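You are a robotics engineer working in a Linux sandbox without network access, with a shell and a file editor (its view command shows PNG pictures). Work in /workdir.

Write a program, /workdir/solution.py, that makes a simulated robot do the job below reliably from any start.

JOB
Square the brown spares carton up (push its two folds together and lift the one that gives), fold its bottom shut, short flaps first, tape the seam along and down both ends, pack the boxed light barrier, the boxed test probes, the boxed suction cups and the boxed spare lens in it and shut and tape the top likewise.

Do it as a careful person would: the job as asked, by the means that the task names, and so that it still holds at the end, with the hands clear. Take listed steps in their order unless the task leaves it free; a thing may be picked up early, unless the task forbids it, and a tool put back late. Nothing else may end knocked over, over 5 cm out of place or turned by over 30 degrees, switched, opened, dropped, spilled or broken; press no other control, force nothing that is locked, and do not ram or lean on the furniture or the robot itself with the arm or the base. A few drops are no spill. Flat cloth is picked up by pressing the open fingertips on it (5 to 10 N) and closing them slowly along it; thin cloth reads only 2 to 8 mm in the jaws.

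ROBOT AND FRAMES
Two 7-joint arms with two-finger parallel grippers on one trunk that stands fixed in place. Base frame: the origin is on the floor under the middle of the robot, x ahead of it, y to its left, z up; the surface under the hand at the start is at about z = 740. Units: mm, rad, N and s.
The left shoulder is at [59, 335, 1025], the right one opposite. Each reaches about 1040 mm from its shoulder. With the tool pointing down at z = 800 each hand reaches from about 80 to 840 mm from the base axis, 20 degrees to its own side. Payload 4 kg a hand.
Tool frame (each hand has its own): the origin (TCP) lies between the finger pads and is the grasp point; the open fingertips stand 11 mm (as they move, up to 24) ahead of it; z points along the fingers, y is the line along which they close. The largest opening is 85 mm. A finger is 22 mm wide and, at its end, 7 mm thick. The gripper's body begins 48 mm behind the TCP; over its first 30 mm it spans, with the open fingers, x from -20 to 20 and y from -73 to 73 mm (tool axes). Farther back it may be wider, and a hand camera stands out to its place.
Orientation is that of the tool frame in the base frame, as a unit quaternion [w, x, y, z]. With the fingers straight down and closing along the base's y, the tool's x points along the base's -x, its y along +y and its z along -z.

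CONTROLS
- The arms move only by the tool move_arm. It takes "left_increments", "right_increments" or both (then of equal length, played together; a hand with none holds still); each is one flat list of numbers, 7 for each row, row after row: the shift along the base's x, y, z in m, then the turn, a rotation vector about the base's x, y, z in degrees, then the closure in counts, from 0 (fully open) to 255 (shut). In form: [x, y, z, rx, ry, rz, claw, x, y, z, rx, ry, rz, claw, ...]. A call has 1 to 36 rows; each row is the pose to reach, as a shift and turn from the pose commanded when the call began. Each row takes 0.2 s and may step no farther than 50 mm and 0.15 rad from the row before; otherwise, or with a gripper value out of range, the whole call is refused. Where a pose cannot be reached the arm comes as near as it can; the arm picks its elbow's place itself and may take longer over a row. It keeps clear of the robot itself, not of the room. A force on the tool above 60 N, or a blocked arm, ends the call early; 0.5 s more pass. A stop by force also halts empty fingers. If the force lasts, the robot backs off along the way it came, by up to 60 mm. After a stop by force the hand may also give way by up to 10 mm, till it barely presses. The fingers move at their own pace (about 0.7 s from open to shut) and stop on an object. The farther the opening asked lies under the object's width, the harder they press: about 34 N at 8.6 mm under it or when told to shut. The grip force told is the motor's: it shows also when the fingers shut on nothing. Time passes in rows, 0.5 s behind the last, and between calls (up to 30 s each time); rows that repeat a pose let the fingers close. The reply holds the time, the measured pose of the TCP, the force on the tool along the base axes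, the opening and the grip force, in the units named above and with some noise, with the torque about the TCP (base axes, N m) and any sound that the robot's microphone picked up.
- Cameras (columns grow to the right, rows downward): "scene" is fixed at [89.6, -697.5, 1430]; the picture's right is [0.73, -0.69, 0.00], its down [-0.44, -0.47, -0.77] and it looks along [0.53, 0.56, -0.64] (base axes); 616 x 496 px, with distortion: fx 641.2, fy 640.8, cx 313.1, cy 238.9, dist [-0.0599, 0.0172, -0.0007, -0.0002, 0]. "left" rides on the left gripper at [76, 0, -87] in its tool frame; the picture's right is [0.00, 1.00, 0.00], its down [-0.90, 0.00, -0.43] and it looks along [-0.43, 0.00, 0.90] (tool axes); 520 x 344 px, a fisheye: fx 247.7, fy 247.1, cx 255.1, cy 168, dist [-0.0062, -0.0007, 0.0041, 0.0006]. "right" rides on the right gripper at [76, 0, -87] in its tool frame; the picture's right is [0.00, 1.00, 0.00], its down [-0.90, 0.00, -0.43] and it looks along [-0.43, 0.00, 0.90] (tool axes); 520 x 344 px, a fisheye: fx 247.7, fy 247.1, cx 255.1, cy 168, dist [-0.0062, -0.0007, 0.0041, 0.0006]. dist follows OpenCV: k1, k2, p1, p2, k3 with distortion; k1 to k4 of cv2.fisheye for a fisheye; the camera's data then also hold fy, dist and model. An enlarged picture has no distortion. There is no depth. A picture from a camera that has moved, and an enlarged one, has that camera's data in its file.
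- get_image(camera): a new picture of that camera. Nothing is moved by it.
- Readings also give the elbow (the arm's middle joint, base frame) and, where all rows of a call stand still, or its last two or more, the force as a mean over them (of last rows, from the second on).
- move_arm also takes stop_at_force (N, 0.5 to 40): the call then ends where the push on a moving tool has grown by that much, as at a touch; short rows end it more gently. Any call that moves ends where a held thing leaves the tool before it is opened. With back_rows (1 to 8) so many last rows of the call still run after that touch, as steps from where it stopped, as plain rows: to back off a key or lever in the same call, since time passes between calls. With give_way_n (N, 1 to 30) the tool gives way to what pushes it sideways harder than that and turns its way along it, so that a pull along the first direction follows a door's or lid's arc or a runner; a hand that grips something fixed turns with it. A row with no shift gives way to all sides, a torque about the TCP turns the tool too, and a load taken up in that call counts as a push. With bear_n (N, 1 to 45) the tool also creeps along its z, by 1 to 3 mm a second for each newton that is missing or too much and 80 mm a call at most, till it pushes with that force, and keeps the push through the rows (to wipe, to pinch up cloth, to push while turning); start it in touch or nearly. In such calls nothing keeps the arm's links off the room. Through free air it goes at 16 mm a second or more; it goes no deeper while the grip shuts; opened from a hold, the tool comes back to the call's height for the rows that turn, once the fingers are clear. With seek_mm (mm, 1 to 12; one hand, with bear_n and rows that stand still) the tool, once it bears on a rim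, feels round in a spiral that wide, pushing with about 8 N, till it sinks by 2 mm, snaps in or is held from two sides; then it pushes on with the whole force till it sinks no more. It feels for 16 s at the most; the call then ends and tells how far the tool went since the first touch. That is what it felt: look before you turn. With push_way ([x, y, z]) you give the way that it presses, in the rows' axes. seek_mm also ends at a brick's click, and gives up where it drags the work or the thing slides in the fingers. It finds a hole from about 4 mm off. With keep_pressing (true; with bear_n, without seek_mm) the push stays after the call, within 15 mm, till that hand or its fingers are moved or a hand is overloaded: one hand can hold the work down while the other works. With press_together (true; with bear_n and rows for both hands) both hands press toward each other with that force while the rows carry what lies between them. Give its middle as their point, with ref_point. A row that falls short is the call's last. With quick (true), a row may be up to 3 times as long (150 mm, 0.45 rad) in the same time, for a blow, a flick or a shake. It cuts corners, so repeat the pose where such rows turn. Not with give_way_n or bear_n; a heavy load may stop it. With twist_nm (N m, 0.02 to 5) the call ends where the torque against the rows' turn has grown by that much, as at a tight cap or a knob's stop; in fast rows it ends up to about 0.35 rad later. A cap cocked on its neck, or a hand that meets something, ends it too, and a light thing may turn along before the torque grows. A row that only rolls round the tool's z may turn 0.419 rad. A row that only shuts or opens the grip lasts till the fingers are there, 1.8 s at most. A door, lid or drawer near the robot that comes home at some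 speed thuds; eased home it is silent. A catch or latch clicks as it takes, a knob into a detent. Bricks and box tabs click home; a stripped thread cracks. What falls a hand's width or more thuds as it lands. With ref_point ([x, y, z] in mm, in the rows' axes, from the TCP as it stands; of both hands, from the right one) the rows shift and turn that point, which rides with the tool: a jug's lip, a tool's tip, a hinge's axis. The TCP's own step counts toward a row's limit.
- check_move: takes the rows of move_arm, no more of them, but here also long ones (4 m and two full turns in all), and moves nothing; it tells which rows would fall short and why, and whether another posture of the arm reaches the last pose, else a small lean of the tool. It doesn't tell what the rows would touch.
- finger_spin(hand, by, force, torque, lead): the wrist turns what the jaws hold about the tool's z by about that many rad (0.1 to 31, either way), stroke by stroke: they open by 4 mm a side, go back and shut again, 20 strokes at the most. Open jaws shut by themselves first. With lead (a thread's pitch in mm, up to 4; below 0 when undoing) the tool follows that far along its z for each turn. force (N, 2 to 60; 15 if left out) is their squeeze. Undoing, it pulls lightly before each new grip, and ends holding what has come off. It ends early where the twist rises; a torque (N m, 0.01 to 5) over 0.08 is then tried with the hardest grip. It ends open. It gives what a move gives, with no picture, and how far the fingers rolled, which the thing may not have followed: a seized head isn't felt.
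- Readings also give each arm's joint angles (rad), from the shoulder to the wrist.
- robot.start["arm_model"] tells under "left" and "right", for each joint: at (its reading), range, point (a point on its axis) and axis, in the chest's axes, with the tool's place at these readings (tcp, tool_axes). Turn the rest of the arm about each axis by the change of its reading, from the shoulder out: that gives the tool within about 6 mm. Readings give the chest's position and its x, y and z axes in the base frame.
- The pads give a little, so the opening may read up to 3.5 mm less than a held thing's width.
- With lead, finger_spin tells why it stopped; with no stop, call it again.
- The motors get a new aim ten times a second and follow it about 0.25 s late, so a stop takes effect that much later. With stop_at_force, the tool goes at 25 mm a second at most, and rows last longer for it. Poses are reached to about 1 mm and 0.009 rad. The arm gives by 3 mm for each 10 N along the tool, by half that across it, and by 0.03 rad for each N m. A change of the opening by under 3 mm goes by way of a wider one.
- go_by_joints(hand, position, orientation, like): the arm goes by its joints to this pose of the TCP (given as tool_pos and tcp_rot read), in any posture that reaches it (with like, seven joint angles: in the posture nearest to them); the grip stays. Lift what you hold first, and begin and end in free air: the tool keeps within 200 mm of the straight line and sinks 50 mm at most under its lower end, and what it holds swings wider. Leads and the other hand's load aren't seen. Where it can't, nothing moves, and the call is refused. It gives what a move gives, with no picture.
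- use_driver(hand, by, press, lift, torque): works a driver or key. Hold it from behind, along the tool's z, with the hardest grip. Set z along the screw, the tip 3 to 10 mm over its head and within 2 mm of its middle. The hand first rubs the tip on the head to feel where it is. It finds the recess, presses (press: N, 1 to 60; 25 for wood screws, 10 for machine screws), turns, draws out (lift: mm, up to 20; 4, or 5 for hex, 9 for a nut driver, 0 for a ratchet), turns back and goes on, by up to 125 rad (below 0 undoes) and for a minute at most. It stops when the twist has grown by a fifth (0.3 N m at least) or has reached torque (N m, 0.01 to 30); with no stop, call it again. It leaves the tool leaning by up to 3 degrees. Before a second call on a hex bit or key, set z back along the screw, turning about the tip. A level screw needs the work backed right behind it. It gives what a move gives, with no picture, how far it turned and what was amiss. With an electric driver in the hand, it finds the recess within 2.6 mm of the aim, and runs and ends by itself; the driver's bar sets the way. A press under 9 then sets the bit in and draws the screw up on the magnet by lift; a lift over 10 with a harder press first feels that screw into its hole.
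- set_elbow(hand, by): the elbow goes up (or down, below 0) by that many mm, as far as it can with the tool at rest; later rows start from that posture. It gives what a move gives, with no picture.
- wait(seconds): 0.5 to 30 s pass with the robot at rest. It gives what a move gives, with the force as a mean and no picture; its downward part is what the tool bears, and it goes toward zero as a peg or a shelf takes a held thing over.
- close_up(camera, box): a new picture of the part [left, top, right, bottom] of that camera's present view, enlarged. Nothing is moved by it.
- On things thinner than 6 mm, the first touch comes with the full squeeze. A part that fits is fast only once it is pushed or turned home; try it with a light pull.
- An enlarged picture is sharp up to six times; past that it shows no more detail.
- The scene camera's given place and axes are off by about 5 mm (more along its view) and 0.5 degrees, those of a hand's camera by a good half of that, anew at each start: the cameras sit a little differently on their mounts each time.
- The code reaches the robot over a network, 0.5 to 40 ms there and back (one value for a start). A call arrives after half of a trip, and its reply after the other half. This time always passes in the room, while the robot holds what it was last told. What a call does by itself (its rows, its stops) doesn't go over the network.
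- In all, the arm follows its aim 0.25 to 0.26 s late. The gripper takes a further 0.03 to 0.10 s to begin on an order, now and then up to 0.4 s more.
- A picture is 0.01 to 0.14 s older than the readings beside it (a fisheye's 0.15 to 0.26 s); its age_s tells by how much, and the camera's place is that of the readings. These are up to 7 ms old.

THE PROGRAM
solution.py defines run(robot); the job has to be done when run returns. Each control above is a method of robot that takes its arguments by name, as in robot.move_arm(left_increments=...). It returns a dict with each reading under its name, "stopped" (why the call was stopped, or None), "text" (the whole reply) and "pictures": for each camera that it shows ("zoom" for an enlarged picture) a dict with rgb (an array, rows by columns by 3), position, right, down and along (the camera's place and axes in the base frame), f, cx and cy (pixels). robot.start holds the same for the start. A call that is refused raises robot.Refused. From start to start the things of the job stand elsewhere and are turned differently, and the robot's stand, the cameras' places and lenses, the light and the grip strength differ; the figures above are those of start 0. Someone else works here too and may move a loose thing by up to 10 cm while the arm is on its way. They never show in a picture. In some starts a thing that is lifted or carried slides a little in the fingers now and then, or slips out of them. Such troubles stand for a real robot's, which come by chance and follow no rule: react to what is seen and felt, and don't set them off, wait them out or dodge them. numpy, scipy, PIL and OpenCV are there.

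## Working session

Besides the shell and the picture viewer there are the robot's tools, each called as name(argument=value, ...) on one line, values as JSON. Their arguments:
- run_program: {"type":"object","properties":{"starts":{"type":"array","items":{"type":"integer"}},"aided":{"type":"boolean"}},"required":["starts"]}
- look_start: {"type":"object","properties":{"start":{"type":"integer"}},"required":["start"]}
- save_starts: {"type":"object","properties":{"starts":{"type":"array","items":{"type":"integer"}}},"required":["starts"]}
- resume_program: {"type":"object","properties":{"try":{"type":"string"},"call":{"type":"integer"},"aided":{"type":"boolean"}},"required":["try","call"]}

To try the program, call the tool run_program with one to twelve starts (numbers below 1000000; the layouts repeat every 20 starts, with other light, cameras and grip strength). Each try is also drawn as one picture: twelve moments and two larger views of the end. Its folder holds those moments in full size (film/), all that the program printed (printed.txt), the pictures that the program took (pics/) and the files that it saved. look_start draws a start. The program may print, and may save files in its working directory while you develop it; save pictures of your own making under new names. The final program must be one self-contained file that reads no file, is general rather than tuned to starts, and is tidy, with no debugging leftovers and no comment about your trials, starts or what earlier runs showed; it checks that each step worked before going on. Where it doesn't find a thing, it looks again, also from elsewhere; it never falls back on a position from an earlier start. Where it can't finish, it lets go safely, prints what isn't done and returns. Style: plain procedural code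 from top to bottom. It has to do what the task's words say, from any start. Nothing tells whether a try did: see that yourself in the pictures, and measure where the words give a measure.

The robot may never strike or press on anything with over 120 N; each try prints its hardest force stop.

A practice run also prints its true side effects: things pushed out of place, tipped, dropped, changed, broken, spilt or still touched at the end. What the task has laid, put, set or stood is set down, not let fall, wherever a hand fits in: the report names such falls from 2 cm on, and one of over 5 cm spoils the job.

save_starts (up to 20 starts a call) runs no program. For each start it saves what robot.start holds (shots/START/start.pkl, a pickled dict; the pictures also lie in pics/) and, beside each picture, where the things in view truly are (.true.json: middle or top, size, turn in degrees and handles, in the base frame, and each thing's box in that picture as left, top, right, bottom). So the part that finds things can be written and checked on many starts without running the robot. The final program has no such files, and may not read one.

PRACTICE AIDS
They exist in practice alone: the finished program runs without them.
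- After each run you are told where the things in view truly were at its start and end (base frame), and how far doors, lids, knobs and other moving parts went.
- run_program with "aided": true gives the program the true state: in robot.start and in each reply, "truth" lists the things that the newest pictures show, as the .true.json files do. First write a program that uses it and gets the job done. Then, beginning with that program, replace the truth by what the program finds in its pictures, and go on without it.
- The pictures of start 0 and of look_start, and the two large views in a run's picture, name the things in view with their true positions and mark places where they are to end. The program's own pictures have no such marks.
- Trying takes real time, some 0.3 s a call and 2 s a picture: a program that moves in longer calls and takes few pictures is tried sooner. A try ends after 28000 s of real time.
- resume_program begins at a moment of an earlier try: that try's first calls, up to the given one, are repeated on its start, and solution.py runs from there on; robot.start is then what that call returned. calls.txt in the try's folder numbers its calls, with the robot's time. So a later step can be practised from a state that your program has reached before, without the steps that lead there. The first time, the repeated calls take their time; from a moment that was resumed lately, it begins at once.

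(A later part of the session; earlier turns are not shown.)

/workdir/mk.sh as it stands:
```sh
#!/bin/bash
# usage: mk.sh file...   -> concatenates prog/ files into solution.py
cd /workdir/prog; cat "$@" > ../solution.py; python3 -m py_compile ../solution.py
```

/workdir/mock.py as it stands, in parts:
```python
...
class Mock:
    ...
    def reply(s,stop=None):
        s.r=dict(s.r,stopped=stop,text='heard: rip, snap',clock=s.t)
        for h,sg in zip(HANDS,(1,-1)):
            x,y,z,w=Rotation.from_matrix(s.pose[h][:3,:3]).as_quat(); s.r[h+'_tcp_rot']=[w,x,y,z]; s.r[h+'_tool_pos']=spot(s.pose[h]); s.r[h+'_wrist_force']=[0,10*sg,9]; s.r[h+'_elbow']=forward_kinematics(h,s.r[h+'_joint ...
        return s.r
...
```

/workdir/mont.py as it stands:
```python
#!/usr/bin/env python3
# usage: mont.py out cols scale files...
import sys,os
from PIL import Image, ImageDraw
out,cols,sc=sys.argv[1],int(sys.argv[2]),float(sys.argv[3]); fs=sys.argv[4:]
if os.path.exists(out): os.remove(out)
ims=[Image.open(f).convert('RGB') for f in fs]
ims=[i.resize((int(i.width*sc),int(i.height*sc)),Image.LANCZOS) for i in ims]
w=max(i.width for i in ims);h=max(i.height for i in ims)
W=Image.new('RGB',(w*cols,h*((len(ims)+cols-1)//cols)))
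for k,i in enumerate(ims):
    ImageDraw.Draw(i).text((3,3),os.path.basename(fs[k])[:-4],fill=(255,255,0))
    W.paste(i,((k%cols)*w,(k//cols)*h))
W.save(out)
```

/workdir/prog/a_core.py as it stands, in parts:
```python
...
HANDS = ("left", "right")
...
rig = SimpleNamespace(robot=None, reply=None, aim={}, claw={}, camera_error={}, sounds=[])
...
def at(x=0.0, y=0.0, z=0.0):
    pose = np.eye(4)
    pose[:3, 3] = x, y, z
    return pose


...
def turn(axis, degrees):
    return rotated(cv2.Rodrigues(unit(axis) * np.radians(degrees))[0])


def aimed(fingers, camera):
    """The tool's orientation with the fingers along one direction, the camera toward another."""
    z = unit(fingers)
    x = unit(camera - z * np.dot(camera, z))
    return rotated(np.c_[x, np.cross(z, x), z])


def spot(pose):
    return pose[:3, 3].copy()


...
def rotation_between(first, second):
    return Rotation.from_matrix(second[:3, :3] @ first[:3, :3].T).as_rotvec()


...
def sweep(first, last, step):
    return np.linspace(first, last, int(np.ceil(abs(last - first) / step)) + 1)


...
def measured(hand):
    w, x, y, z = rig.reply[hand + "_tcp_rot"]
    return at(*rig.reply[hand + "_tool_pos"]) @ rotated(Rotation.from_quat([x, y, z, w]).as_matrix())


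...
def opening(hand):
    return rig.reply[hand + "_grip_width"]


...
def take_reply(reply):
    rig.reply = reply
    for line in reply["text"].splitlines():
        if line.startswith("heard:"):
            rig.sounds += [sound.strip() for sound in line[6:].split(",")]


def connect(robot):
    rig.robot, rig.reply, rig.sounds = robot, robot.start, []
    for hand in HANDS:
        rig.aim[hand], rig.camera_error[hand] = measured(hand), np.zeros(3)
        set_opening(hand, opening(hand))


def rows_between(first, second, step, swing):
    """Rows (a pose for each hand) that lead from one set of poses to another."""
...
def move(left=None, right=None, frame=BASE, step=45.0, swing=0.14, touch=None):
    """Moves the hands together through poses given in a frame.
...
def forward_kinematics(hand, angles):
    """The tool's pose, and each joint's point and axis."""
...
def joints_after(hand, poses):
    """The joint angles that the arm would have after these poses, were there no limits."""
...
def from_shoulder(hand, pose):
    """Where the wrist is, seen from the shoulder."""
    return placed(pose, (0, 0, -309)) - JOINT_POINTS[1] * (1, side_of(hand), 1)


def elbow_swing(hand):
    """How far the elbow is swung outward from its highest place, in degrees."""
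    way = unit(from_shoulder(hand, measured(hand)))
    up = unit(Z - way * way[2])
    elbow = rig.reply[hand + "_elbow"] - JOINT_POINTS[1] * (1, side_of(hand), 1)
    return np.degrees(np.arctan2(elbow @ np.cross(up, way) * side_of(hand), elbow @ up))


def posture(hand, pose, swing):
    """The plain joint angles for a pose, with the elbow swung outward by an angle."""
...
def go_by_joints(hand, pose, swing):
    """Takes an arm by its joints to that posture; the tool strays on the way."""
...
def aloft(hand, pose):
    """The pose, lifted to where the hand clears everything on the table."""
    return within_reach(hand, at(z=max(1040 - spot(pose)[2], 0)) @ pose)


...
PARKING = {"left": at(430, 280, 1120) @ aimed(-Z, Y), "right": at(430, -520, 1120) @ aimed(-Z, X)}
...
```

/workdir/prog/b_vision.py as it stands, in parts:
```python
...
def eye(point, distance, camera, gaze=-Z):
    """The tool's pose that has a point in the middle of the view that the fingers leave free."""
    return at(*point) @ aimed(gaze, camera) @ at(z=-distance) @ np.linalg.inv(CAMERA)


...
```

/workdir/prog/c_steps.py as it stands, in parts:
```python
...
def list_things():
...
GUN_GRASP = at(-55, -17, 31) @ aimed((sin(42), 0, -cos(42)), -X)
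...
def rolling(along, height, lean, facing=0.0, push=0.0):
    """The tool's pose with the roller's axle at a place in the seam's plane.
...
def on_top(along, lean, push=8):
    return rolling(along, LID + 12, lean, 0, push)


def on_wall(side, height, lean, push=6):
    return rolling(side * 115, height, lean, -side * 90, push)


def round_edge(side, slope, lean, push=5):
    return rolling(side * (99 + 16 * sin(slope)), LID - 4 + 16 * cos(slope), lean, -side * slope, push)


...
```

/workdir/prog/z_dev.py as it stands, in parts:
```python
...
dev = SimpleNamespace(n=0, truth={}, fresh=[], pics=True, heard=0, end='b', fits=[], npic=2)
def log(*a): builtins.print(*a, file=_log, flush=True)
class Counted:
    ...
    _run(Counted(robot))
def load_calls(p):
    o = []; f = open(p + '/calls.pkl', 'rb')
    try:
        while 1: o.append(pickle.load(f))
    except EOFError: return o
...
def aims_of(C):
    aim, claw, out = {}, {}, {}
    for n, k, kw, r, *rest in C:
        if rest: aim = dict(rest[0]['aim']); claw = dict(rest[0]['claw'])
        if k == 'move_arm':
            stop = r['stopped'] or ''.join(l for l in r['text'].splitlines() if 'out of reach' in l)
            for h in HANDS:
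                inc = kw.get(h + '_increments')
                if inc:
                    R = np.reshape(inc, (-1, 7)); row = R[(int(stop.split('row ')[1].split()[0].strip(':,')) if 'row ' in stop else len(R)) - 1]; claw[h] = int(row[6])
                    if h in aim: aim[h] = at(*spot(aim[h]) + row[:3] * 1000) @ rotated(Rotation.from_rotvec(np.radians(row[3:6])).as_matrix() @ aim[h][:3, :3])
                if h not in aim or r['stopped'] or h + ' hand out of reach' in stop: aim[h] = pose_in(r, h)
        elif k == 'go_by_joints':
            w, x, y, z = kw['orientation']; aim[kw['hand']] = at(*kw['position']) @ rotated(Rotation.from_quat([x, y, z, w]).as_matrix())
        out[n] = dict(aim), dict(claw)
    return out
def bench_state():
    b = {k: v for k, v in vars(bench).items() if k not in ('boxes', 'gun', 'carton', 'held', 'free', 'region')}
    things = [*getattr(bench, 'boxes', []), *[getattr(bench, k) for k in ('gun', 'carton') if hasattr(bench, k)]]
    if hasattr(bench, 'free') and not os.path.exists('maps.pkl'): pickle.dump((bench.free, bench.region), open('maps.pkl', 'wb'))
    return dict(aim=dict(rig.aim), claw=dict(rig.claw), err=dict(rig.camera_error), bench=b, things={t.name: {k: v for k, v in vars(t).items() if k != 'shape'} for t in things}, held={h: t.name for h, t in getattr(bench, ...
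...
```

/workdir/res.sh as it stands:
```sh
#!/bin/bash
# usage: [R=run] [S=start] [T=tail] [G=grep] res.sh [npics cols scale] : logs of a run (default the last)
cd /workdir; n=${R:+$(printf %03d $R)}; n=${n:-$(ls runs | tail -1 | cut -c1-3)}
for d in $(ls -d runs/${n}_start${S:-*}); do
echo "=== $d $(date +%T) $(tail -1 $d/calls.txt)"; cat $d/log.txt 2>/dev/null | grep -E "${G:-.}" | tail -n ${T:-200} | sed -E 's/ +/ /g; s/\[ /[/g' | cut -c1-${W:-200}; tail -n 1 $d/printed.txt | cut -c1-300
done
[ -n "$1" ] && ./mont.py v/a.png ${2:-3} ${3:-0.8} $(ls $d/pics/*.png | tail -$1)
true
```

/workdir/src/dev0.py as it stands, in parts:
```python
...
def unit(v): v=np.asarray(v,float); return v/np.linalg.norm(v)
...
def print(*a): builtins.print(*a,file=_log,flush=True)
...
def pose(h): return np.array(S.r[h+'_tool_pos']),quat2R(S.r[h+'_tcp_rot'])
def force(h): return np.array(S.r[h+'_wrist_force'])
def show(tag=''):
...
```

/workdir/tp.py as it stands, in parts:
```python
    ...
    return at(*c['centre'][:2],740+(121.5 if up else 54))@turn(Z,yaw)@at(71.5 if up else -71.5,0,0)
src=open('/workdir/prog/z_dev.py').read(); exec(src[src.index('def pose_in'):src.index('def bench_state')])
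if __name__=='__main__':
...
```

```bash
cd /workdir && cat /tmp/sw.py; echo ----; cat /tmp/sw3.py; for s in 41 54 24; do echo == $s; grep -E "^   q|gun up|FAILED|handy|plan|stop:" runs/050_start$s/log.txt | tail -22 | cut -c1-190; done; grep -E "^   q" runs/050_start42/log.txt | cut -c1-170
```

```text
exec(open('/workdir/u.py').read()); exec(open('/workdir/prog/c_steps.py').read())
np.set_printoptions(precision=1,suppress=True,linewidth=200)
def posture(hand, pose, swing):
    side, wrist = side_of(hand), from_shoulder(hand, pose)
    span, way = np.linalg.norm(wrist), unit(wrist)
    along = (span ** 2 + UPPER_ARM ** 2 - FOREARM ** 2) / (2 * span)
    elbow = along * way + np.sqrt(max(UPPER_ARM ** 2 - along ** 2, 0)) * placed(turn(way, -side * swing), unit(Z - way * way[2]))
    frame, angles = Rotation.identity(), []
    for link in (elbow, wrist - elbow):
        x, y, z = frame.inv().apply(unit(link))
        angles += [np.arctan2(y, x), np.arccos(z)]
        frame = frame * Rotation.from_euler("ZY", angles[-2:])
    angles += list((frame.inv() * Rotation.from_matrix((pose @ turn(Z, 180))[:3, :3])).as_euler("ZYZ"))
    return np.array(angles) * (-side, 1, side, 1, side, 1, side)
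def setq(h,q):
    T,P,A=forward_kinematics(h,q); x,y,z,w=Rotation.from_matrix(T[:3,:3]).as_quat()
    rig.reply=dict(rig.reply or {},**{h+'_joint angles':q,h+'_elbow':P[3],h+'_tcp_rot':[w,x,y,z],h+'_tool_pos':spot(T)}); rig.aim[h]=T
def walk(h,P,tag=None):
    Q=[]
    for p in P:
        for row in rows_between(rig.aim,{h:p},45,.14):
            setq(h,joints_after(h,[row[h]])); Q.append(np.r_[np.degrees(rig.reply[h+'_joint angles']),elbow_swing(h)])
    Q=np.array(Q)
    if tag: print('   %-8s'%tag,Q[-1].round().astype(int),' J2min %.0f J6 %.0f..%.0f J7 %.0f'%(Q[:,1].min(),Q[:,5].min(),Q[:,5].max(),abs(Q[:,6]).max()))
    return Q
if __name__=='__main__':
  for h in HANDS:
    p=at(400,100,950)@aimed((0.2,0.1,-1),(1,.3,0)); q=posture(h,p,30); setq(h,q); print(apart(rig.aim[h],p),np.linalg.norm(rotation_between(rig.aim[h],p)),elbow_swing(h))
  gun = at(439, -566, 740) @ turn(Z, 10)
  for mid in (121.5,54):
   K = at(460, -200, 740+mid) @ turn(Z, 17)
   for s0 in (10,25,40,55):
    print(mid,s0); up=at(z=250)@gun@GUN_GRASP; setq('right',posture('right',up,s0))
    walk('right',[K@rolling(*p) for p in [(-190, 90, 45), (-110, 0, 45), (-108, 50, 45)]],'start')
    walk('right',[K@rolling(*p) for p in [(-97, LID + 7, -15), (15, LID + 7, -10), (92, LID + 7, -30)]],'end')
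    walk('right',[K@rolling(*p) for p in [(108, LID, -52), (107, 0, -52)]],'wall')
    walk('right',[K@rolling(*p) for p in [(120, 0, -20), (160, 130, -20)]],'off')
    walk('right',[up],'up'); walk('right',[gun@GUN_GRASP],'down')
----
exec(open('/tmp/sw2.py').read().split("for gx,gy")[0])
for kx,ky,yaw in ((450,-200,10),(465,-210,20),(450,-140,10),(465,-150,20)):
  for mid in (121.5,54):
    K = at(kx, ky, 740+mid) @ turn(Z, yaw); o=[]
    for s in (0,10,20,30,40):
      setq('right',posture('right',K@rolling(-190,90,45),s))
      Q=walk('right',[K@rolling(*p) for p in [(-110, 0, 55), (-108, 50, 45),(-103,LID+12,-15),(15, LID + 7, -10), (85, LID + 7, -30)]])
      o.append('%d: %s J6>%d'%(s,Q[-1,[0,1,2,7]].round().astype(int),Q[:,5].min()))
    print(kx,ky,yaw,mid,' '.join(o))
== 41
   plan 720.0 [ 470. -260.] [ 470. -260.] [ 450. -190.]
   stop: stopped in row 4 (left hand): the force on the tool changed by as much as was asked; the commanded pose now lies on the row's line, as far along as the tool got F [0.7 0.1 0.1] [-0.
   stop: stopped in row 6 (left hand): the force on the tool changed by as much as was asked; the commanded pose now lies on the row's line, as far along as the tool got F [-1.5  0.8  1. ] [
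   stop: stopped in row 6 (left hand): the force on the tool changed by as much as was asked; the commanded pose now lies on the row's line, as far along as the tool got F [-1.1  0.   0.1] [
   q by joints left t219 [ -35   33  -91  100 -167  -41   29] [-37  33 -14  78 -29  97 -54]
   q swung 1 t228 [-0.2 -0.3 -0.3]  [  6   8  -1  84   0  88 -98] [-37  33 -14  78 -29  97 -54]
   q by joints right t282 [  34   32    0  118 -116   38  -32] [-173  -21 -123   75  -17   93   47]
   q swung 1 t290 [0.1 0.3 0.4]  [  34   32    0  118 -116   38  -32] [-27  14   1  76   0  89  28]
gun up    t306 #179  F [-1.5  2.6 16.3] [ 0.3  0.5 -3.7] w 56 22 
   q  [  34   32    0  118 -116   38  -32] [-36  13  29 114 -58  57 -71]
   q by joints right t311 [  34   32    0  118 -116   38  -32] [-48  36   9  84 -64  89  70]
   q swung 9 t312 [ 0.2 -0.5  0.2]  [  34   32    0  118 -116   38  -32] [-61  37 -13  83 -54  80  64]
   q by joints left t339 [ 13  54   5  57 -56  90 -65] [-53 -31 -51 122 -47  34  45]
   q swung 53 t343 [-0.3  0.2  0.2]  [ -8  65 -58  55  -5  75 -90] [-53 -31 -51 122 -47  34  45]
   stop: stopped in row 16 (right hand): the arm was blocked (forearm on the robot's body); the commanded pose is now the measured one F [ 0.6 -1.3 -0.1] [-0.7 -0.8  0.1]
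FAILED    t348 #193 [391, -219, 861] -73.0 90 bb=90 fb=90 lb=90 lw=89 rb=90 F [ 0.6 -1.3 -0.1] [-0.7 -0.8  0.1] w 75 22 {'rip': 2}
   q stopped in row 16 (right hand): the arm was blocked (forearm on the robot's body); the commanded pose is now the measured one [ -8  65 -58  55  -5  75 -90] [-52 -43 -78 111  -5  36  -7]
== 54
   plan 644.0 [ 419.  -122.7] [ 470.  -122.7] [ 450.  -147.7]
   stop: stopped in row 6 (left hand): the force on the tool changed by as much as was asked; the commanded pose now lies on the row's line, as far along as the tool got F [-0.7  0.5  0.6] [
   q by joints right t176 [ -1  10 -20 111 -51  47 -85] [ -59   54  -91   73 -169  -92   77]
   q swung 1 t188 [0.1 0.  0.7]  [ -1  10 -20 111 -51  47 -85] [-27  14   0  77   0  89  27]
   handy 0 0 25
gun up    t279 #161  F [-2.5  1.4 17.6] [-0.6  0.4 -4.1] w 57 22 
   q  [  20   32   -9  120 -105   39  -32] [ 82  -6 146 123 -42  66 -59]
   q by joints right t284 [  20   32   -9  120 -105   39  -32] [ 92 -39 127  98 -38  60  55]
FAILED    t284 #164 [392, -176, 861] -78.0 90 bb=90 bt=3 fb=90 ft=-4 lb=90 lw=89 rb=90 F [-2.4  2.6 17.6] [-0.6  0.1 -4.4] w 57 22 
   q it found no way there; nothing moved [  20   32   -9  120 -105   39  -32] [ 92 -39 127  98 -38  60  55]
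== 24
   q by joints right t280 [  32   32   -5  120 -124   34  -26] [-45  39  11  78 -65  92  67]
   q swung 9 t282 [-0.3 -0.9  0.1]  [  32   32   -5  120 -124   34  -26] [-58  40 -12  78 -54  82  62]
   q by joints left t306 [ 12  51   2  61 -55  87 -65] [-48 -27 -48 122 -44  32  46]
   q swung 53 t309 [-0.2  0.2  0.5]  [-10  63 -59  59  -5  72 -92] [-48 -27 -48 122 -44  32  46]
   q  [  7  68 -57  62  -5  52 -96] [-50 -45 -74 112 -14  35   3]
   q  [  7  68 -57  62  -5  52 -96] [ -75   -9 -136  113   59   54  -65]
   q via [-20  51 -62  56 -12  87 -95] [ -78   80 -120   75   46   77   -9]
   q raised [-20  51 -62  56 -12  87 -95] [-66  36 -28  76 -45  78  54]
   stop: stopped in row 7 (right hand): the force on the tool changed by as much as was asked; the commanded pose now lies on the row's line, as far along as the tool got F [-0.6 -1.   0. ] 
   q  [-20  51 -62  56 -12  87 -95] [-63  24   6 128 -73  45 -40]
   stop: stopped in row 8 (left hand): the held thing left the tool; the commanded pose is now the measured one F [-2.   3.7  1.5] [ 0.1 -2.9  1.1]
   stop: stopped in row 11 (left hand): the held thing left the tool; the commanded pose is now the measured one F [-0.2  3.9 -1.6] [-1.3 -2.6 -1.1]
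   stop: stopped in row 6 (left hand): the force on the tool changed by as much as was asked; the commanded pose now lies on the row's line, as far along as the tool got F [0.9 0.5 0.2] [ 0.
   stop: stopped in row 5 (left hand): the force on the tool changed by as much as was asked; the commanded pose now lies on the row's line, as far along as the tool got F [0.  1.2 1.3] [-0.
   stop: stopped in row 35 (left hand): the force on the tool changed by as much as was asked; the commanded pose now lies on the row's line, as far along as the tool got F [-0.2 -0.4  0.7] 
   stop: stopped in row 36 (left hand): the force on the tool changed by as much as was asked; the commanded pose now lies on the row's line, as far along as the tool got F [-1.5 -0.6  0.2] 
gun up    t686 #377  F [-2.4  2.2 14.6] [-0.3  0.7 -4.7] w 56 22 
   q  [  29   43    2  117 -111   48  -23] [-51  10  19 118 -54  58 -69]
   q by joints right t691 [  29   43    2  117 -111   48  -23] [-58  35  -1 101 -64  76  81]
   q swung 9 t692 [-0.2 -0.4  0.1]  [  29   43    2  117 -111   48  -23] [-66  36 -12 100 -59  70  78]
FAILED    t717 #392 [531, -172, 792] -82.0 90 bt=90 ft=90 lt=90 lw=88 rb=90 rt=90 F [-1.4  0.1 14.2] [ 2.  -5.7 -3.4] w 68 22 {'rip': 1}
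   q the right hand finds nothing to press on [  29   43    1  117 -112   47  -22] [-61 -18 -66 136 -56   3  59]
   q by joints right t224 [  34   33    0  118 -115   38  -33] [-173  -21 -123   76  -17   93   47]
   q swung -0 t232 [-0.1 -0.2  0.5]  [  34   33    0  118 -115   38  -33] [-28  14   0  77   0  89  28]
   q  [  34   33    0  118 -115   38  -33] [-27   7  32 121 -58  52 -75]
   q by joints right t252 [  34   33    0  118 -115   38  -33] [-50  36   7  84 -63  88  69]
   q swung 9 t254 [-0.  -0.   0.6]  [  34   33    0  118 -115   38  -33] [-61  36 -13  83 -55  80  64]
   q by joints left t282 [ 14  55   5  54 -56  91 -66] [-52 -31 -50 122 -47  32  45]
   q swung 53 t285 [ 0.2 -0.4 -0.2]  [ -7  66 -58  53  -4  76 -90] [-52 -30 -50 122 -47  32  45]
   q  [  8  69 -56  58  -6  57 -94] [-52 -43 -79 110  -4  36  -9]
   q  [  8  69 -56  58  -6  57 -94] [ -87  -10 -150  111   60   58  -67]
   q via [-16  52 -57  50 -13  93 -93] [ -82   80 -120   80   46   74  -12]
   q raised [-16  52 -57  50 -13  93 -93] [-68  33 -27  81 -47  77  56]
   q  [-16  52 -57  50 -13  93 -93] [-63  23 -10 131 -82  33 -42]
   q  [  28   43    1  116 -108   47  -25] [-27   7  32 121 -58  51 -75]
   q by joints right t676 [  28   43    1  116 -108   47  -25] [-55  34   5 103 -66  78  84]
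   q swung 8 t677 [-0.4 -0.9 -0.1]  [  28   43    1  116 -108   47  -25] [-67  35 -13 103 -59  69  79]
   q by joints left t705 [ 15  67   8  40 -58  99 -63] [-62 -39 -66 129 -58  25  41]
   q swung 52 t708 [ 0.5 -0.2 -0.2]  [ -1  75 -54  38  -3  87 -82] [-62 -39 -66 129 -58  25  41]
   q  [ 10  76 -54  52  -5  64 -85] [ -69  -35 -115  107   32   42  -56]
   q  [ 10  76 -54  52  -5  64 -85] [-103  -22 -166  109   61   60  -80]
   q via [ -9  63 -56  36  -7 102 -87] [ -96   81 -112  102   47   57  -17]
   q raised [ -9  63 -56  36  -7 102 -86] [-83  32 -38 102 -48  61  66]
   q  [ -9  63 -56  36  -7 102 -86] [-63  23  -9 131 -83  34 -41]
```

```bash
cd /workdir && cat > kin.py <<'E'
exec(open('/workdir/u.py').read()); exec(open('/workdir/prog/c_steps.py').read())
np.set_printoptions(precision=1,suppress=True,linewidth=200)
def setq(h,q):
    T,P,A=forward_kinematics(h,q); x,y,z,w=Rotation.from_matrix(T[:3,:3]).as_quat()
    rig.reply=dict(rig.reply or {},**{h+'_joint angles':q,h+'_elbow':P[3],h+'_tcp_rot':[w,x,y,z],h+'_tool_pos':spot(T)}); rig.aim[h]=T
def show(h,tag):
    P=forward_kinematics(h,rig.reply[h+'_joint angles'])[1]
    print('   %-8s'%tag,np.degrees(rig.reply[h+'_joint angles']).round().astype(int),'sw %.0f'%elbow_swing(h),'elbow',P[3].round(),'wrist',P[5].round())
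def walk(h,P,tag=None):
    Q=[]
    for p in P:
        for row in rows_between(rig.aim,{h:p},45,.14):
            setq(h,joints_after(h,[row[h]])); Q.append(np.r_[np.degrees(rig.reply[h+'_joint angles']),elbow_swing(h)])
    if tag: show(h,tag)
    return np.array(Q)
def lift(h,tag=None,lim=15):
    q=np.array(rig.reply[h+'_joint angles']); T0=rig.aim[h]
    for _ in range(90):
        T,P,A=forward_kinematics(h,q); J=np.r_[np.cross(A,spot(T)-P).T/300,A.T]; n=np.linalg.svd(J)[2][-1]; g=np.cross(A[:3],P[3]-P[:3])[:,2]@n[:3]
        way=unit(P[5]-P[1]); up=unit(Z-way*way[2]); e=P[3]-P[1]
        if abs(np.degrees(np.arctan2(e@np.cross(up,way),e@up)))<lim: break
        q+=n*np.clip(g/300,-.08,.08)+np.linalg.pinv(J)@np.r_[(spot(T0)-spot(T))/300,rotation_between(T,T0)]
    setq(h,q)
    if tag: show(h,tag)
E
cat > /tmp/e1.py <<'E'
exec(open('/workdir/kin.py').read())
h='right'
for mid,kx,ky,yaw in ((121.5,462,-205,15),(54,458,-186,8),(121.5,462,-140,15)):
  K=at(kx,ky,740+mid)@turn(Z,yaw)
  for early in (0,1):
    print(mid,kx,ky,yaw,'early',early); setq(h,posture(h,K@rolling(-190,90,42),8))
    walk(h,[K@p for p in [on_wall(-1,-5,42),on_wall(-1,32,42)]+[round_edge(-1,s,s*.6-12) for s in sweep(90,0,15)]+[on_top(-78,-12)]],'corner')
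    walk(h,[K@on_top(15,-10)],'middle')
    if early: lift(h,'raised')
    walk(h,[K@on_top(80,-30)],'80'); lift(h,'raised')
    walk(h,[K@p for p in [round_edge(1,s,-30-s/4) for s in sweep(0,90,30)]+[on_wall(1,-10,-53)]],'wall')
    walk(h,[K@rolling(165,20,-35),K@rolling(160,130,-20)],'off')
    walk(h,[K@rolling(-190,130,40)],'via')
E
python3 /tmp/e1.py
```

```text
121.5 462 -205 15 early 0
   corner   [-51 -22 -41 124 -47  31  59] sw -29 elbow [ -46. -209. 1414.] wrist [ 244. -290. 1325.]
   middle   [-53 -32 -50 122 -48  36  45] sw -48 elbow [ -80. -154. 1381.] wrist [ 224. -214. 1326.]
   80       [-59 -60 -63 110 -42  48  26] sw -86 elbow [-138.  -20. 1230.] wrist [ 172.  -18. 1288.]
   raised   [ -68  -13 -126  110   53   53  -62] sw -16 elbow [  10. -244. 1434.] wrist [ 172.  -18. 1288.]
   wall     [ -74  -45 -135   99   45   57  -60] sw -32 elbow [ -40.  -45. 1318.] wrist [ 131.  133. 1124.]
   off      [ -68   -8 -129   96   45   62  -55] sw -12 elbow [  22. -279. 1441.] wrist [ 169.   -8. 1382.]
   via      [ -80   83 -128   81   53   79  -17] sw 120 elbow [ 118. -743. 1080.] wrist [ 361. -724. 1279.]
121.5 462 -205 15 early 1
   corner   [-51 -22 -41 124 -47  31  59] sw -29 elbow [ -46. -209. 1414.] wrist [ 244. -290. 1325.]
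   middle   [-53 -32 -50 122 -48  36  45] sw -48 elbow [ -80. -154. 1381.] wrist [ 224. -214. 1326.]
   raised   [ -8 -15 -31 122  17  25 -19] sw -15 elbow [ -53. -321. 1430.] wrist [ 224. -214. 1327.]
   80       [ -53  -23 -100  110   36   43  -47] sw -32 elbow [ -55. -200. 1408.] wrist [ 172.  -18. 1288.]
   raised   [ -70  -12 -128  110   54   53  -62] sw -15 elbow [  12. -246. 1435.] wrist [ 172.  -18. 1288.]
   wall     [ -74  -45 -136   99   45   57  -60] sw -31 elbow [ -37.  -46. 1320.] wrist [ 131.  133. 1124.]
   off      [ -69   -8 -130   96   46   62  -55] sw -11 elbow [  23. -280. 1441.] wrist [ 169.   -8. 1382.]
   via      [ -80   83 -127   81   53   78  -17] sw 119 elbow [ 116. -743. 1083.] wrist [ 361. -724. 1279.]
54 458 -186 8 early 0
   corner   [-60 -25 -59 133 -59  17  58] sw -37 elbow [ -38. -175. 1404.] wrist [ 232. -244. 1257.]
   middle   [-63 -39 -65 128 -59  28  43] sw -57 elbow [ -72.  -93. 1347.] wrist [ 221. -166. 1259.]
   80       [-65 -70 -70 108 -46  50  16] sw -91 elbow [-116.   28. 1160.] wrist [ 193.   35. 1220.]
   raised   [ -90  -23 -149  108   55   54  -76] sw -15 elbow [  43. -165. 1412.] wrist [ 193.   35. 1221.]
   wall     [ -90  -53 -155   88   50   68  -69] sw -21 elbow [  43.    7. 1277.] wrist [ 171.  190. 1056.]
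   off      [ -91  -16 -152   97   48   60  -68] sw -12 elbow [  45. -209. 1428.] wrist [ 191.   46. 1315.]
   via      [ -96   81 -112  101   47   57  -16] sw 102 elbow [   5. -741. 1100.] wrist [ 294. -689. 1212.]
54 458 -186 8 early 1
   corner   [-60 -25 -59 133 -59  17  58] sw -37 elbow [ -38. -175. 1404.] wrist [ 232. -244. 1257.]
   middle   [-63 -39 -65 128 -59  28  43] sw -57 elbow [ -72.  -93. 1347.] wrist [ 221. -166. 1259.]
   raised   [-40 -10 -73 128  53  23 -69] sw -15 elbow [  -7. -288. 1438.] wrist [ 221. -165. 1259.]
   80       [ -72  -31 -121  108   39   43  -62] sw -31 elbow [ -21. -127. 1384.] wrist [ 193.   35. 1221.]
   raised   [ -90  -23 -148  108   55   53  -75] sw -15 elbow [  42. -164. 1412.] wrist [ 193.   35. 1221.]
   wall     [ -90  -53 -154   88   49   67  -69] sw -21 elbow [  41.    7. 1276.] wrist [ 171.  190. 1056.]
   off      [ -91  -16 -151   97   48   60  -67] sw -12 elbow [  44. -208. 1428.] wrist [ 191.   46. 1315.]
   via      [ -96   81 -113  101   47   58  -17] sw 102 elbow [   6. -741. 1098.] wrist [ 294. -689. 1212.]
121.5 462 -140 15 early 0
   corner   [-53 -25 -53 121 -41  29  42] sw -38 elbow [ -58. -186. 1402.] wrist [ 244. -225. 1325.]
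   middle   [-55 -35 -60 117 -43  36  31] sw -54 elbow [ -87. -133. 1366.] wrist [ 224. -149. 1326.]
   80       [-61 -61 -69 100 -37  52  14] sw -85 elbow [-130.  -11. 1222.] wrist [ 172.   47. 1288.]
   raised   [ -82  -19 -144  100   51   58  -62] sw -15 elbow [  25. -196. 1423.] wrist [ 172.   47. 1288.]
   wall     [ -82  -48 -149   85   48   68  -59] sw -24 elbow [   1.  -22. 1306.] wrist [ 131.  198. 1124.]
   off      [ -84  -15 -147   86   43   65  -54] sw -14 elbow [  31. -221. 1431.] wrist [ 169.   57. 1382.]
   via      [ -85   73 -114   91   41   61  -15] sw 99 elbow [  82. -730. 1153.] wrist [ 361. -659. 1279.]
121.5 462 -140 15 early 1
   corner   [-53 -25 -53 121 -41  29  42] sw -38 elbow [ -58. -186. 1402.] wrist [ 244. -225. 1325.]
   middle   [-55 -35 -60 117 -43  36  31] sw -54 elbow [ -87. -133. 1366.] wrist [ 224. -149. 1326.]
   raised   [-19 -11 -55 117  31  30 -41] sw -15 elbow [ -22. -310. 1437.] wrist [ 224. -149. 1327.]
   80       [ -67  -25 -121  100   39   51  -52] sw -27 elbow [ -23. -170. 1405.] wrist [ 172.   47. 1288.]
   raised   [ -82  -19 -143  100   50   57  -61] sw -16 elbow [  23. -196. 1422.] wrist [ 172.   47. 1288.]
   wall     [ -82  -48 -148   85   47   68  -59] sw -25 elbow [  -1.  -22. 1305.] wrist [ 131.  198. 1124.]
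   off      [ -83  -15 -146   86   42   65  -54] sw -14 elbow [  30. -220. 1430.] wrist [ 169.   57. 1382.]
   via      [ -85   73 -115   91   41   61  -16] sw 100 elbow [  83. -731. 1150.] wrist [ 361. -659. 1279.]
```

```bash
cd /workdir && cat > qs.py <<'E'
# usage: qs.py rundir hand first last : joints call by call
import sys
exec(open('/workdir/kin.py').read()); src=open('/workdir/prog/z_dev.py').read(); exec(src[src.index('def load_calls'):src.index('def bench_state')])
h=sys.argv[2]
for n,k,kw,r,*_ in load_calls(sys.argv[1]):
    if int(sys.argv[3])<=n<=int(sys.argv[4]) and (h+'_increments' in kw or kw.get('hand')==h):
        rig.reply=r; T=measured(h); w=from_shoulder(h,T)
        print(n,k[:6],spot(T).round(),'z',T[:3,2].round(2),np.degrees(r[h+'_joint angles']).round().astype(int),'sw %.0f'%elbow_swing(h),'wrist',w.round(),'F',np.round(r[h+'_wrist_force']),'w%.0f'%opening(h),(r['stopped'] or '')[:60])
E
python3 qs.py runs/050_start54 right 120 165; echo; python3 qs.py runs/050_start41 right 150 180;  grep -E "fit.*gun|calib" runs/050_start54/log.txt
```

```text
124 move_a [ 437. -192.  924.] z [ 0. -0. -1.] [  5  22 -21 105  10  54 -18] sw 9 wrist [376. 144. 208.] F [-6. -1. 14.] w86 
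129 move_a [ 451. -251. 1086.] z [ 0. -0. -1.] [ -4  13 -19  85   5  83  -4] sw 7 wrist [390.  86. 371.] F [-1.  0. -0.] w85 
131 move_a [ 405. -204. 1072.] z [ 0.2  0.  -1. ] [ -1   1 -23 102   3  66 -11] sw 0 wrist [284. 121. 350.] F [ 0.  0. -0.] w85 
134 move_a [ 429. -520. 1118.] z [ 0.  0. -1.] [-26  14   2  77  -1  89  28] sw -0 wrist [ 369. -186.  402.] F [ 0.  0. -1.] w85 
135 move_a [ 430. -519. 1119.] z [-0.  0. -1.] [ 14  20  61  78 -17  92 -36] sw -24 wrist [ 372. -184.  403.] F [-1. -0.  0.] w85 
136 move_a [ 343. -365. 1038.] z [ 0.  -0.2 -1. ] [ 53  -6  44 113  16  72 -95] sw 5 wrist [273.  32. 316.] F [ 1. -1.  0.] w85 
137 move_a [ 342. -366.  928.] z [ 0.  -0.2 -1. ] [ 47   7  46 128  10  47 -88] sw -6 wrist [274.  31. 205.] F [-1. -0.  0.] w85 
140 move_a [ 343. -365. 1038.] z [ 0.  -0.2 -1. ] [ 50  -6  41 114  16  71 -95] sw 5 wrist [271.  31. 316.] F [ 0. -1. -1.] w52 
141 move_a [ 343. -365. 1039.] z [ 0.  -0.2 -1. ] [105 -32  66 114  38  88 -38] sw 45 wrist [271.  31. 317.] F [0. 0. 0.] w52 
142 move_a [ 334. -442. 1039.] z [ 0. -0. -1.] [ 93 -47  62 110  41  95 -26] sw 70 wrist [ 274. -106.  323.] F [ 0.  0. -0.] w52 
143 move_a [ 332. -444.  839.] z [ 0. -0. -1.] [102 -60  87 133  66  72 -42] sw 68 wrist [ 271. -108.  123.] F [1. 0. 0.] w52 
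144 move_a [ 333. -443.  770.] z [ 0. -0. -1.] [107 -67  99 136  80  68 -49] sw 67 wrist [ 273. -106.   54.] F [ 0. -1. -0.] w52 
145 move_a [ 333. -444.  770.] z [ 0. -0. -1.] [107 -67  99 136  80  68 -50] sw 68 wrist [ 273. -107.   54.] F [0. 0. 1.] w22 
146 move_a [ 360. -477.  770.] z [ 0.  0. -1.] [104 -71  98 129  79  72 -16] sw 71 wrist [ 299. -142.   54.] F [-0. -1. -1.] w22 
147 move_a [ 360. -478.  771.] z [ 0.  0. -1.] [104 -70  98 129  79  72 -15] sw 70 wrist [ 300. -144.   55.] F [-1.  0. -0.] w53 
148 move_a [ 359. -477.  842.] z [ 0. -0. -1.] [101 -63  88 126  67  76 -10] sw 71 wrist [ 297. -142.  126.] F [-1.  0. -0.] w53 
149 move_a [ 361. -478. 1040.] z [ 0.  0. -1.] [ 94 -49  67 105  44  96   4] sw 71 wrist [ 298. -143.  324.] F [ 1.  0. -0.] w85 
150 move_a [ 360. -477. 1040.] z [-0. -0. -1.] [ 84 -15  97 104  16  74 -46] sw 18 wrist [ 301. -141.  324.] F [ 1. -1.  0.] w85 
151 move_a [ 339. -402. 1040.] z [ 0.1 -0.2 -1. ] [ 57 -15  49 117  23  69 -71] sw 18 wrist [243. -15. 317.] F [ 0.  0. -1.] w85 
152 move_a [ 338. -402.  928.] z [ 0.1 -0.2 -1. ] [ 58   1  65 133  12  40 -57] sw -2 wrist [243. -15. 206.] F [ 0.  0. -0.] w85 
155 move_a [ 339. -402.  928.] z [ 0.1 -0.2 -1. ] [  77   18  100  133  -17   42 -116] sw -26 wrist [243. -15. 206.] F [0. 1. 0.] w52 
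156 move_a [ 365. -473.  900.] z [ 0.6  0.4 -0.7] [ 68 -39 115 134 -16  26 -78] sw 37 wrist [ 135. -256.  105.] F [-1. -1. -0.] w52 
157 set_el [ 365. -473.  900.] z [ 0.6  0.4 -0.7] [ 93 -24 155 133 -50  43 -40] sw 10 wrist [ 135. -255.  105.] F [ 0.  1. -0.] w52 
158 move_a [ 365. -475.  771.] z [ 0.6  0.4 -0.7] [ 87 -54 144 137 -71  13  -7] sw 30 wrist [ 134. -255.  -24.] F [0. 0. 1.] w52 
159 move_a [ 365. -475.  771.] z [ 0.6  0.4 -0.7] [ 87 -54 144 137 -71  13  -7] sw 30 wrist [ 134. -255.  -24.] F [1. 1. 0.] w22 
160 move_a [ 364. -475. 1021.] z [ 0.6  0.4 -0.8] [ 82  -6 146 123 -42  66 -59] sw 1 wrist [ 135. -256.  227.] F [-1.  0. -4.] w22 
162 move_a [ 534. -505. 1066.] z [ 0.6  0.6 -0.5] [ 92 -39 127  98 -38  60  55] sw 31 wrist [ 279. -362.  185.] F [-1.  0. -4.] w22 

154 move_a [ 443. -243.  924.] z [ 0.  0. -1.] [-143  -23 -142  107  -17   56   23] sw -19 wrist [382.  92. 208.] F [-5. -0. 13.] w86 
159 move_a [ 458. -300. 1088.] z [ 0.  0. -1.] [-148  -15 -138   84  -10   84   24] sw -17 wrist [396.  34. 373.] F [-0.  0.  0.] w85 
161 move_a [ 410. -254. 1074.] z [ 0.2  0.1 -1. ] [-132    1 -139  103   -1   66    8] sw -4 wrist [290.  64. 352.] F [-1. -0.  0.] w85 
164 move_a [ 429. -522. 1120.] z [ 0. -0. -1.] [-169  -23 -115   75  -21   94   50] sw -33 wrist [ 368. -187.  405.] F [-0.  0. -0.] w85 
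165 set_el [ 429. -522. 1120.] z [ 0.  0. -1.] [-173  -21 -123   75  -17   93   47] sw -28 wrist [ 368. -187.  404.] F [-1.  1. -1.] w85 
166 move_a [ 430. -522. 1120.] z [ 0.  0. -1.] [-173  -21 -123   75  -17   93   47] sw -28 wrist [ 368. -187.  405.] F [-1.  0.  1.] w85 
167 go_by_ [ 430. -520. 1120.] z [ 0.  0. -1.] [-27  14   1  76   0  89  28] sw 1 wrist [ 370. -186.  404.] F [-0. -0.  0.] w85 
168 move_a [ 430. -520. 1121.] z [ 0.  0. -1.] [ 13  19  59  78 -16  92 -36] sw -23 wrist [ 369. -185.  405.] F [-0. -1.  1.] w85 
169 move_a [ 446. -511. 1042.] z [ 0.  -0.2 -1. ] [ 29  19  64  96  -9  68 -45] sw -23 wrist [ 374. -114.  320.] F [-0.  1. -0.] w85 
170 move_a [ 445. -512.  931.] z [ 0.  -0.2 -1. ] [ 22  27  57 108 -17  50 -40] sw -26 wrist [ 375. -115.  209.] F [-1. -0. -0.] w85 
173 move_a [ 444. -512.  930.] z [ 0.  -0.2 -1. ] [ 34  54  98 109 -53  73 -98] sw -68 wrist [ 373. -114.  208.] F [-0. -0.  0.] w52 
174 move_a [ 440. -594.  902.] z [ 0.7  0.1 -0.7] [-14  42  68 124 -87  81 -40] sw -41 wrist [ 177. -294.  107.] F [-0. -0.  0.] w52 
175 set_el [ 440. -594.  902.] z [ 0.7  0.1 -0.7] [-41  28  25 123 -79  52 -44] sw -11 wrist [ 177. -294.  107.] F [ 0. -1. -0.] w52 
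176 move_a [ 437. -591.  769.] z [ 0.7  0.1 -0.7] [ -45   49   21  127 -102   55  -14] sw -15 wrist [ 174. -292.  -26.] F [0. 0. 1.] w52 
177 move_a [ 437. -591.  770.] z [ 0.7  0.1 -0.7] [ -45   48   21  127 -102   55  -14] sw -15 wrist [ 173. -292.  -26.] F [-1.  0.  1.] w22 
178 move_a [ 437. -591. 1019.] z [ 0.7  0.1 -0.8] [-36  13  29 114 -58  57 -71] sw -6 wrist [ 175. -292.  225.] F [ 0.  0. -4.] w22 
180 move_a [ 555. -543. 1065.] z [ 0.6  0.7 -0.5] [-48  36   9  84 -64  89  70] sw -4 wrist [ 313. -411.  186.] F [ 0.  0. -4.] w22 
   fit t15 tape gun [ 392. -412.] 10.0  q9.00 err [3. 4.] 0.0
   fit t22 tape gun [ 391. -417.] 9.8  q0.97 err [ 2.  -0.6] -0.2
   fit t29 tape gun [ 387. -417.] 9.8  q0.92 err [-2.1 -0.7] -0.2
   calibrated right [0.  2.1]
   calibrated left [1.4 2.1]
   fit t244 tape gun [ 389. -417.] 9.8  q0.99 err [ 0.3 -0.9] -0.2
   fit t265 tape gun [ 400. -429.] 34.4  q1.00 err [0.3 0.2] -0.6
```

```bash
cd /workdir && cat > prog/x1.py <<'E'

def run(robot):
    dev.aided = False; connect(Counted(robot)); list_things()
    move(**{hand: at(z=1130 - spot(rig.aim[hand])[2]) @ rig.aim[hand] for hand in HANDS})
    def go(hand, pose, like, tag):
        x, y, z, w = Rotation.from_matrix(pose[:3, :3]).as_quat(); t = rig.reply['clock']; q = np.degrees(rig.reply[hand + '_joint angles']); t0 = time.time()
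        try: take_reply(rig.robot.go_by_joints(hand=hand, position=spot(pose).tolist(), orientation=[w, x, y, z], like=list(like)))
        except robot.Refused as e: log(tag, 'REFUSED', e); return
        rig.aim[hand] = pose; q2 = np.degrees(rig.reply[hand + '_joint angles'])
        log(tag, 'dt %.1f real %.1f' % (rig.reply['clock'] - t, time.time() - t0), 'dq', (q2 - q).round(), 'off like', (q2 - np.degrees(like)).round(), spot(measured(hand)) - spot(pose), [l for l in rig.reply['text'].splitlines() if not l.startswith(('left_', 'right_', 'clock', 'chest'))])
    for r in (-90, -170, 45, 100):
        q = np.array(rig.reply['left_joint angles']); q[6] += np.radians(r); go('left', rig.aim['left'] @ turn(Z, r), q, 'roll %d' % r)
    gun = at(389, -417, 740) @ turn(Z, 10)
    for tag, p in (('park', PARKING['right']), ('look', aloft('right', gun @ eye((-35, 0, 50), 240, -Y))), ('over', at(450, -190, 1080) @ aimed(-Z, X)), ('pre', at(50, -100, 260) @ gun @ GUN_GRASP), ('park', PARKING['right'])):
        go('right', p, posture('right', p, 0), tag)
E
./mk.sh a_core.py b_vision.py c_steps.py z_dev.py x1.py
```

```text
(no output)
```

run_program(starts=[42], aided=true)

```text
start 42: the program ran to its end; ended at 52 s after 10 calls; force stops 0; side effects: none; picture: runs/055_start42/film.png
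truly, at the start (base frame, mm): brown spares carton middle [528.0, -181.0, 742.0], turned -89.0 degrees; boxed light barrier middle [484.0, -2.0, 756.0], turned 161.0 degrees; brown spares carton inside top [483.0, -181.0, 813.0], turned -89.0 degrees; boxed test probes middle [361.0, 150.0, 753.0], turned 37.0 degrees; boxed suction cups middle [706.0, 23.0, 757.0], turned -24.0 degrees; boxed spare lens middle [502.0, 187.0, 760.0], turned -48.0 degrees; brown spares carton back bottom flap middle [444.0, -322.0, 751.0], turned to 0.0 degrees (shut 90.0, open 0.0); brown spares carton back wall middle [530.0, -321.0, 751.0], turned to 178.0 degrees (shut 90.0, open 0.0); brown spares carton front bottom flap middle [441.0, -182.0, 742.0], turned to 0.0 degrees (shut 90.0, open 0.0); brown spares carton left bottom flap middle [445.0, -152.0, 748.0], turned to 0.0 degrees (shut 90.0, open 0.0); brown spares carton left wall middle [527.0, -151.0, 748.0], turned to 2.0 degrees (shut 90.0, open 0.0); brown spares carton right bottom flap middle [448.0, -352.0, 744.0], turned to -0.0 degrees (shut 90.0, open 0.0); brown spares carton right wall middle [530.0, -351.0, 744.0], turned to 2.0 degrees (shut 90.0, open 0.0); brown spares carton back top flap middle [616.0, -319.0, 751.0], turned to 0.0 degrees (shut 90.0, open 0.0); brown spares carton front top flap middle [614.0, -179.0, 742.0], turned to 0.0 degrees (shut 90.0, open 0.0); brown spares carton left top flap middle [610.0, -149.0, 748.0], turned to 0.0 degrees (shut 90.0, open 0.0)
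truly, at the end (base frame, mm): brown spares carton middle [528.0, -181.0, 742.0], turned -89.0 degrees; boxed light barrier middle [484.0, -2.0, 756.0], turned 161.0 degrees; brown spares carton inside top [483.0, -181.0, 813.0], turned -89.0 degrees; boxed test probes middle [361.0, 150.0, 753.0], turned 37.0 degrees; boxed suction cups middle [706.0, 23.0, 757.0], turned -24.0 degrees; boxed spare lens middle [502.0, 187.0, 760.0], turned -48.0 degrees; red tape gun middle [489.0, -516.0, 769.0], turned 10.0 degrees; cream tape roll middle [380.0, 310.0, 764.0], turned -90.0 degrees; brown tape roll middle [410.0, -710.0, 764.0], turned -90.0 degrees; brown spares carton right bottom flap middle [448.0, -352.0, 744.0], turned to -0.0 degrees (shut 90.0, open 0.0); brown spares carton back bottom flap middle [444.0, -322.0, 751.0], turned to 0.0 degrees (shut 90.0, open 0.0); brown spares carton right wall middle [530.0, -351.0, 744.0], turned to 2.0 degrees (shut 90.0, open 0.0); brown spares carton back wall middle [530.0, -321.0, 751.0], turned to 178.0 degrees (shut 90.0, open 0.0); cream tape roll middle [650.0, 300.0, 764.0], turned -90.0 degrees
truly, parts that move: brown spares carton back bottom flap turns from 90 (shut) to 0 (open) degrees: 0 at the start, 0 to 0 on the way, 0 at the end; brown spares carton back wall turns from 90 (shut) to 0 (open) degrees: 178 at the start, 178 to 178 on the way, 178 at the end; brown spares carton front bottom flap turns from 90 (shut) to 0 (open) degrees: 0 at the start, 0 to 0 on the way, 0 at the end; brown spares carton left bottom flap turns from 90 (shut) to 0 (open) degrees: 0 at the start, 0 to 0 on the way, 0 at the end; brown spares carton left wall turns from 90 (shut) to 0 (open) degrees: 2 at the start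, 2 to 2 on the way, 2 at the end; brown spares carton right bottom flap turns from 90 (shut) to 0 (open) degrees: -0 at the start, -0 to -0 on the way, -0 at the end; brown spares carton right wall turns from 90 (shut) to 0 (open) degrees: 2 at the start, 2 to 2 on the way, 2 at the end; brown spares carton back top flap turns from 90 (shut) to 0 (open) degrees: 0 at the start, 0 to 0 on the way, 0 at the end
```

```bash
cd /workdir && W=260 ./res.sh
```

```text
=== runs/055_start42 12:13:12 10 52.0 s go_by_joints
roll -90 dt 5.2 real 1.8 dq [2. -0. 3. -0. -1. 0. -89.] off like [2. -0. 3. -0. -1. 0. 1.] [0.1 -0.1 -0.2] []
roll -170 dt 9.2 real 3.6 dq [2. -1. 4. 0. -2. -1. -169.] off like [2. -1. 4. 0. -2. -1. 1.] [0. -0.3 0.4] []
roll 45 dt 3.0 real 1.4 dq [1. -0. 1. -0. -0. 0. 45.] off like [1. -0. 1. -0. -0. 0. 0.] [0.3 0.1 0. ] []
roll 100 dt 5.7 real 2.0 dq [-1. 0. -1. 0. 0. -0. 100.] off like [-1. 0. -1. 0. 0. -0. -0.] [0.2 -0.3 0. ] []
park dt 7.0 real 2.7 dq [-4. -10. 55. 5. -19. -5. -125.] off like [-0. 0. 0. -1. 0. 0. 1.] [0.2 0.4 0. ] []
look dt 6.5 real 2.5 dq [24. -17. -8. 35. 12. -19. -115.] off like [171. -6. -188. -0. -0. -0. 2.] [-0.1 -0.1 -0.2] []
over dt 4.2 real 1.8 dq [21. 17. 5. -28. -11. 12. 67.] off like [-3. -0. -3. 0. 1. 0. -0.] [-0.2 0. -0.1] []
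pre dt 4.3 real 1.6 dq [-79. -11. 5. 39. -54. -28. -53.] off like [1. 0. 2. -1. -0. 1. 1.] [-0.2 -0. 0.1] []
park dt 5.8 real 2.3 dq [34. 11. -2. -46. 53. 35. 101.] off like [-1. 0. 0. -0. -0. 0. 1.] [-0.2 0.1 -0.4] []
```

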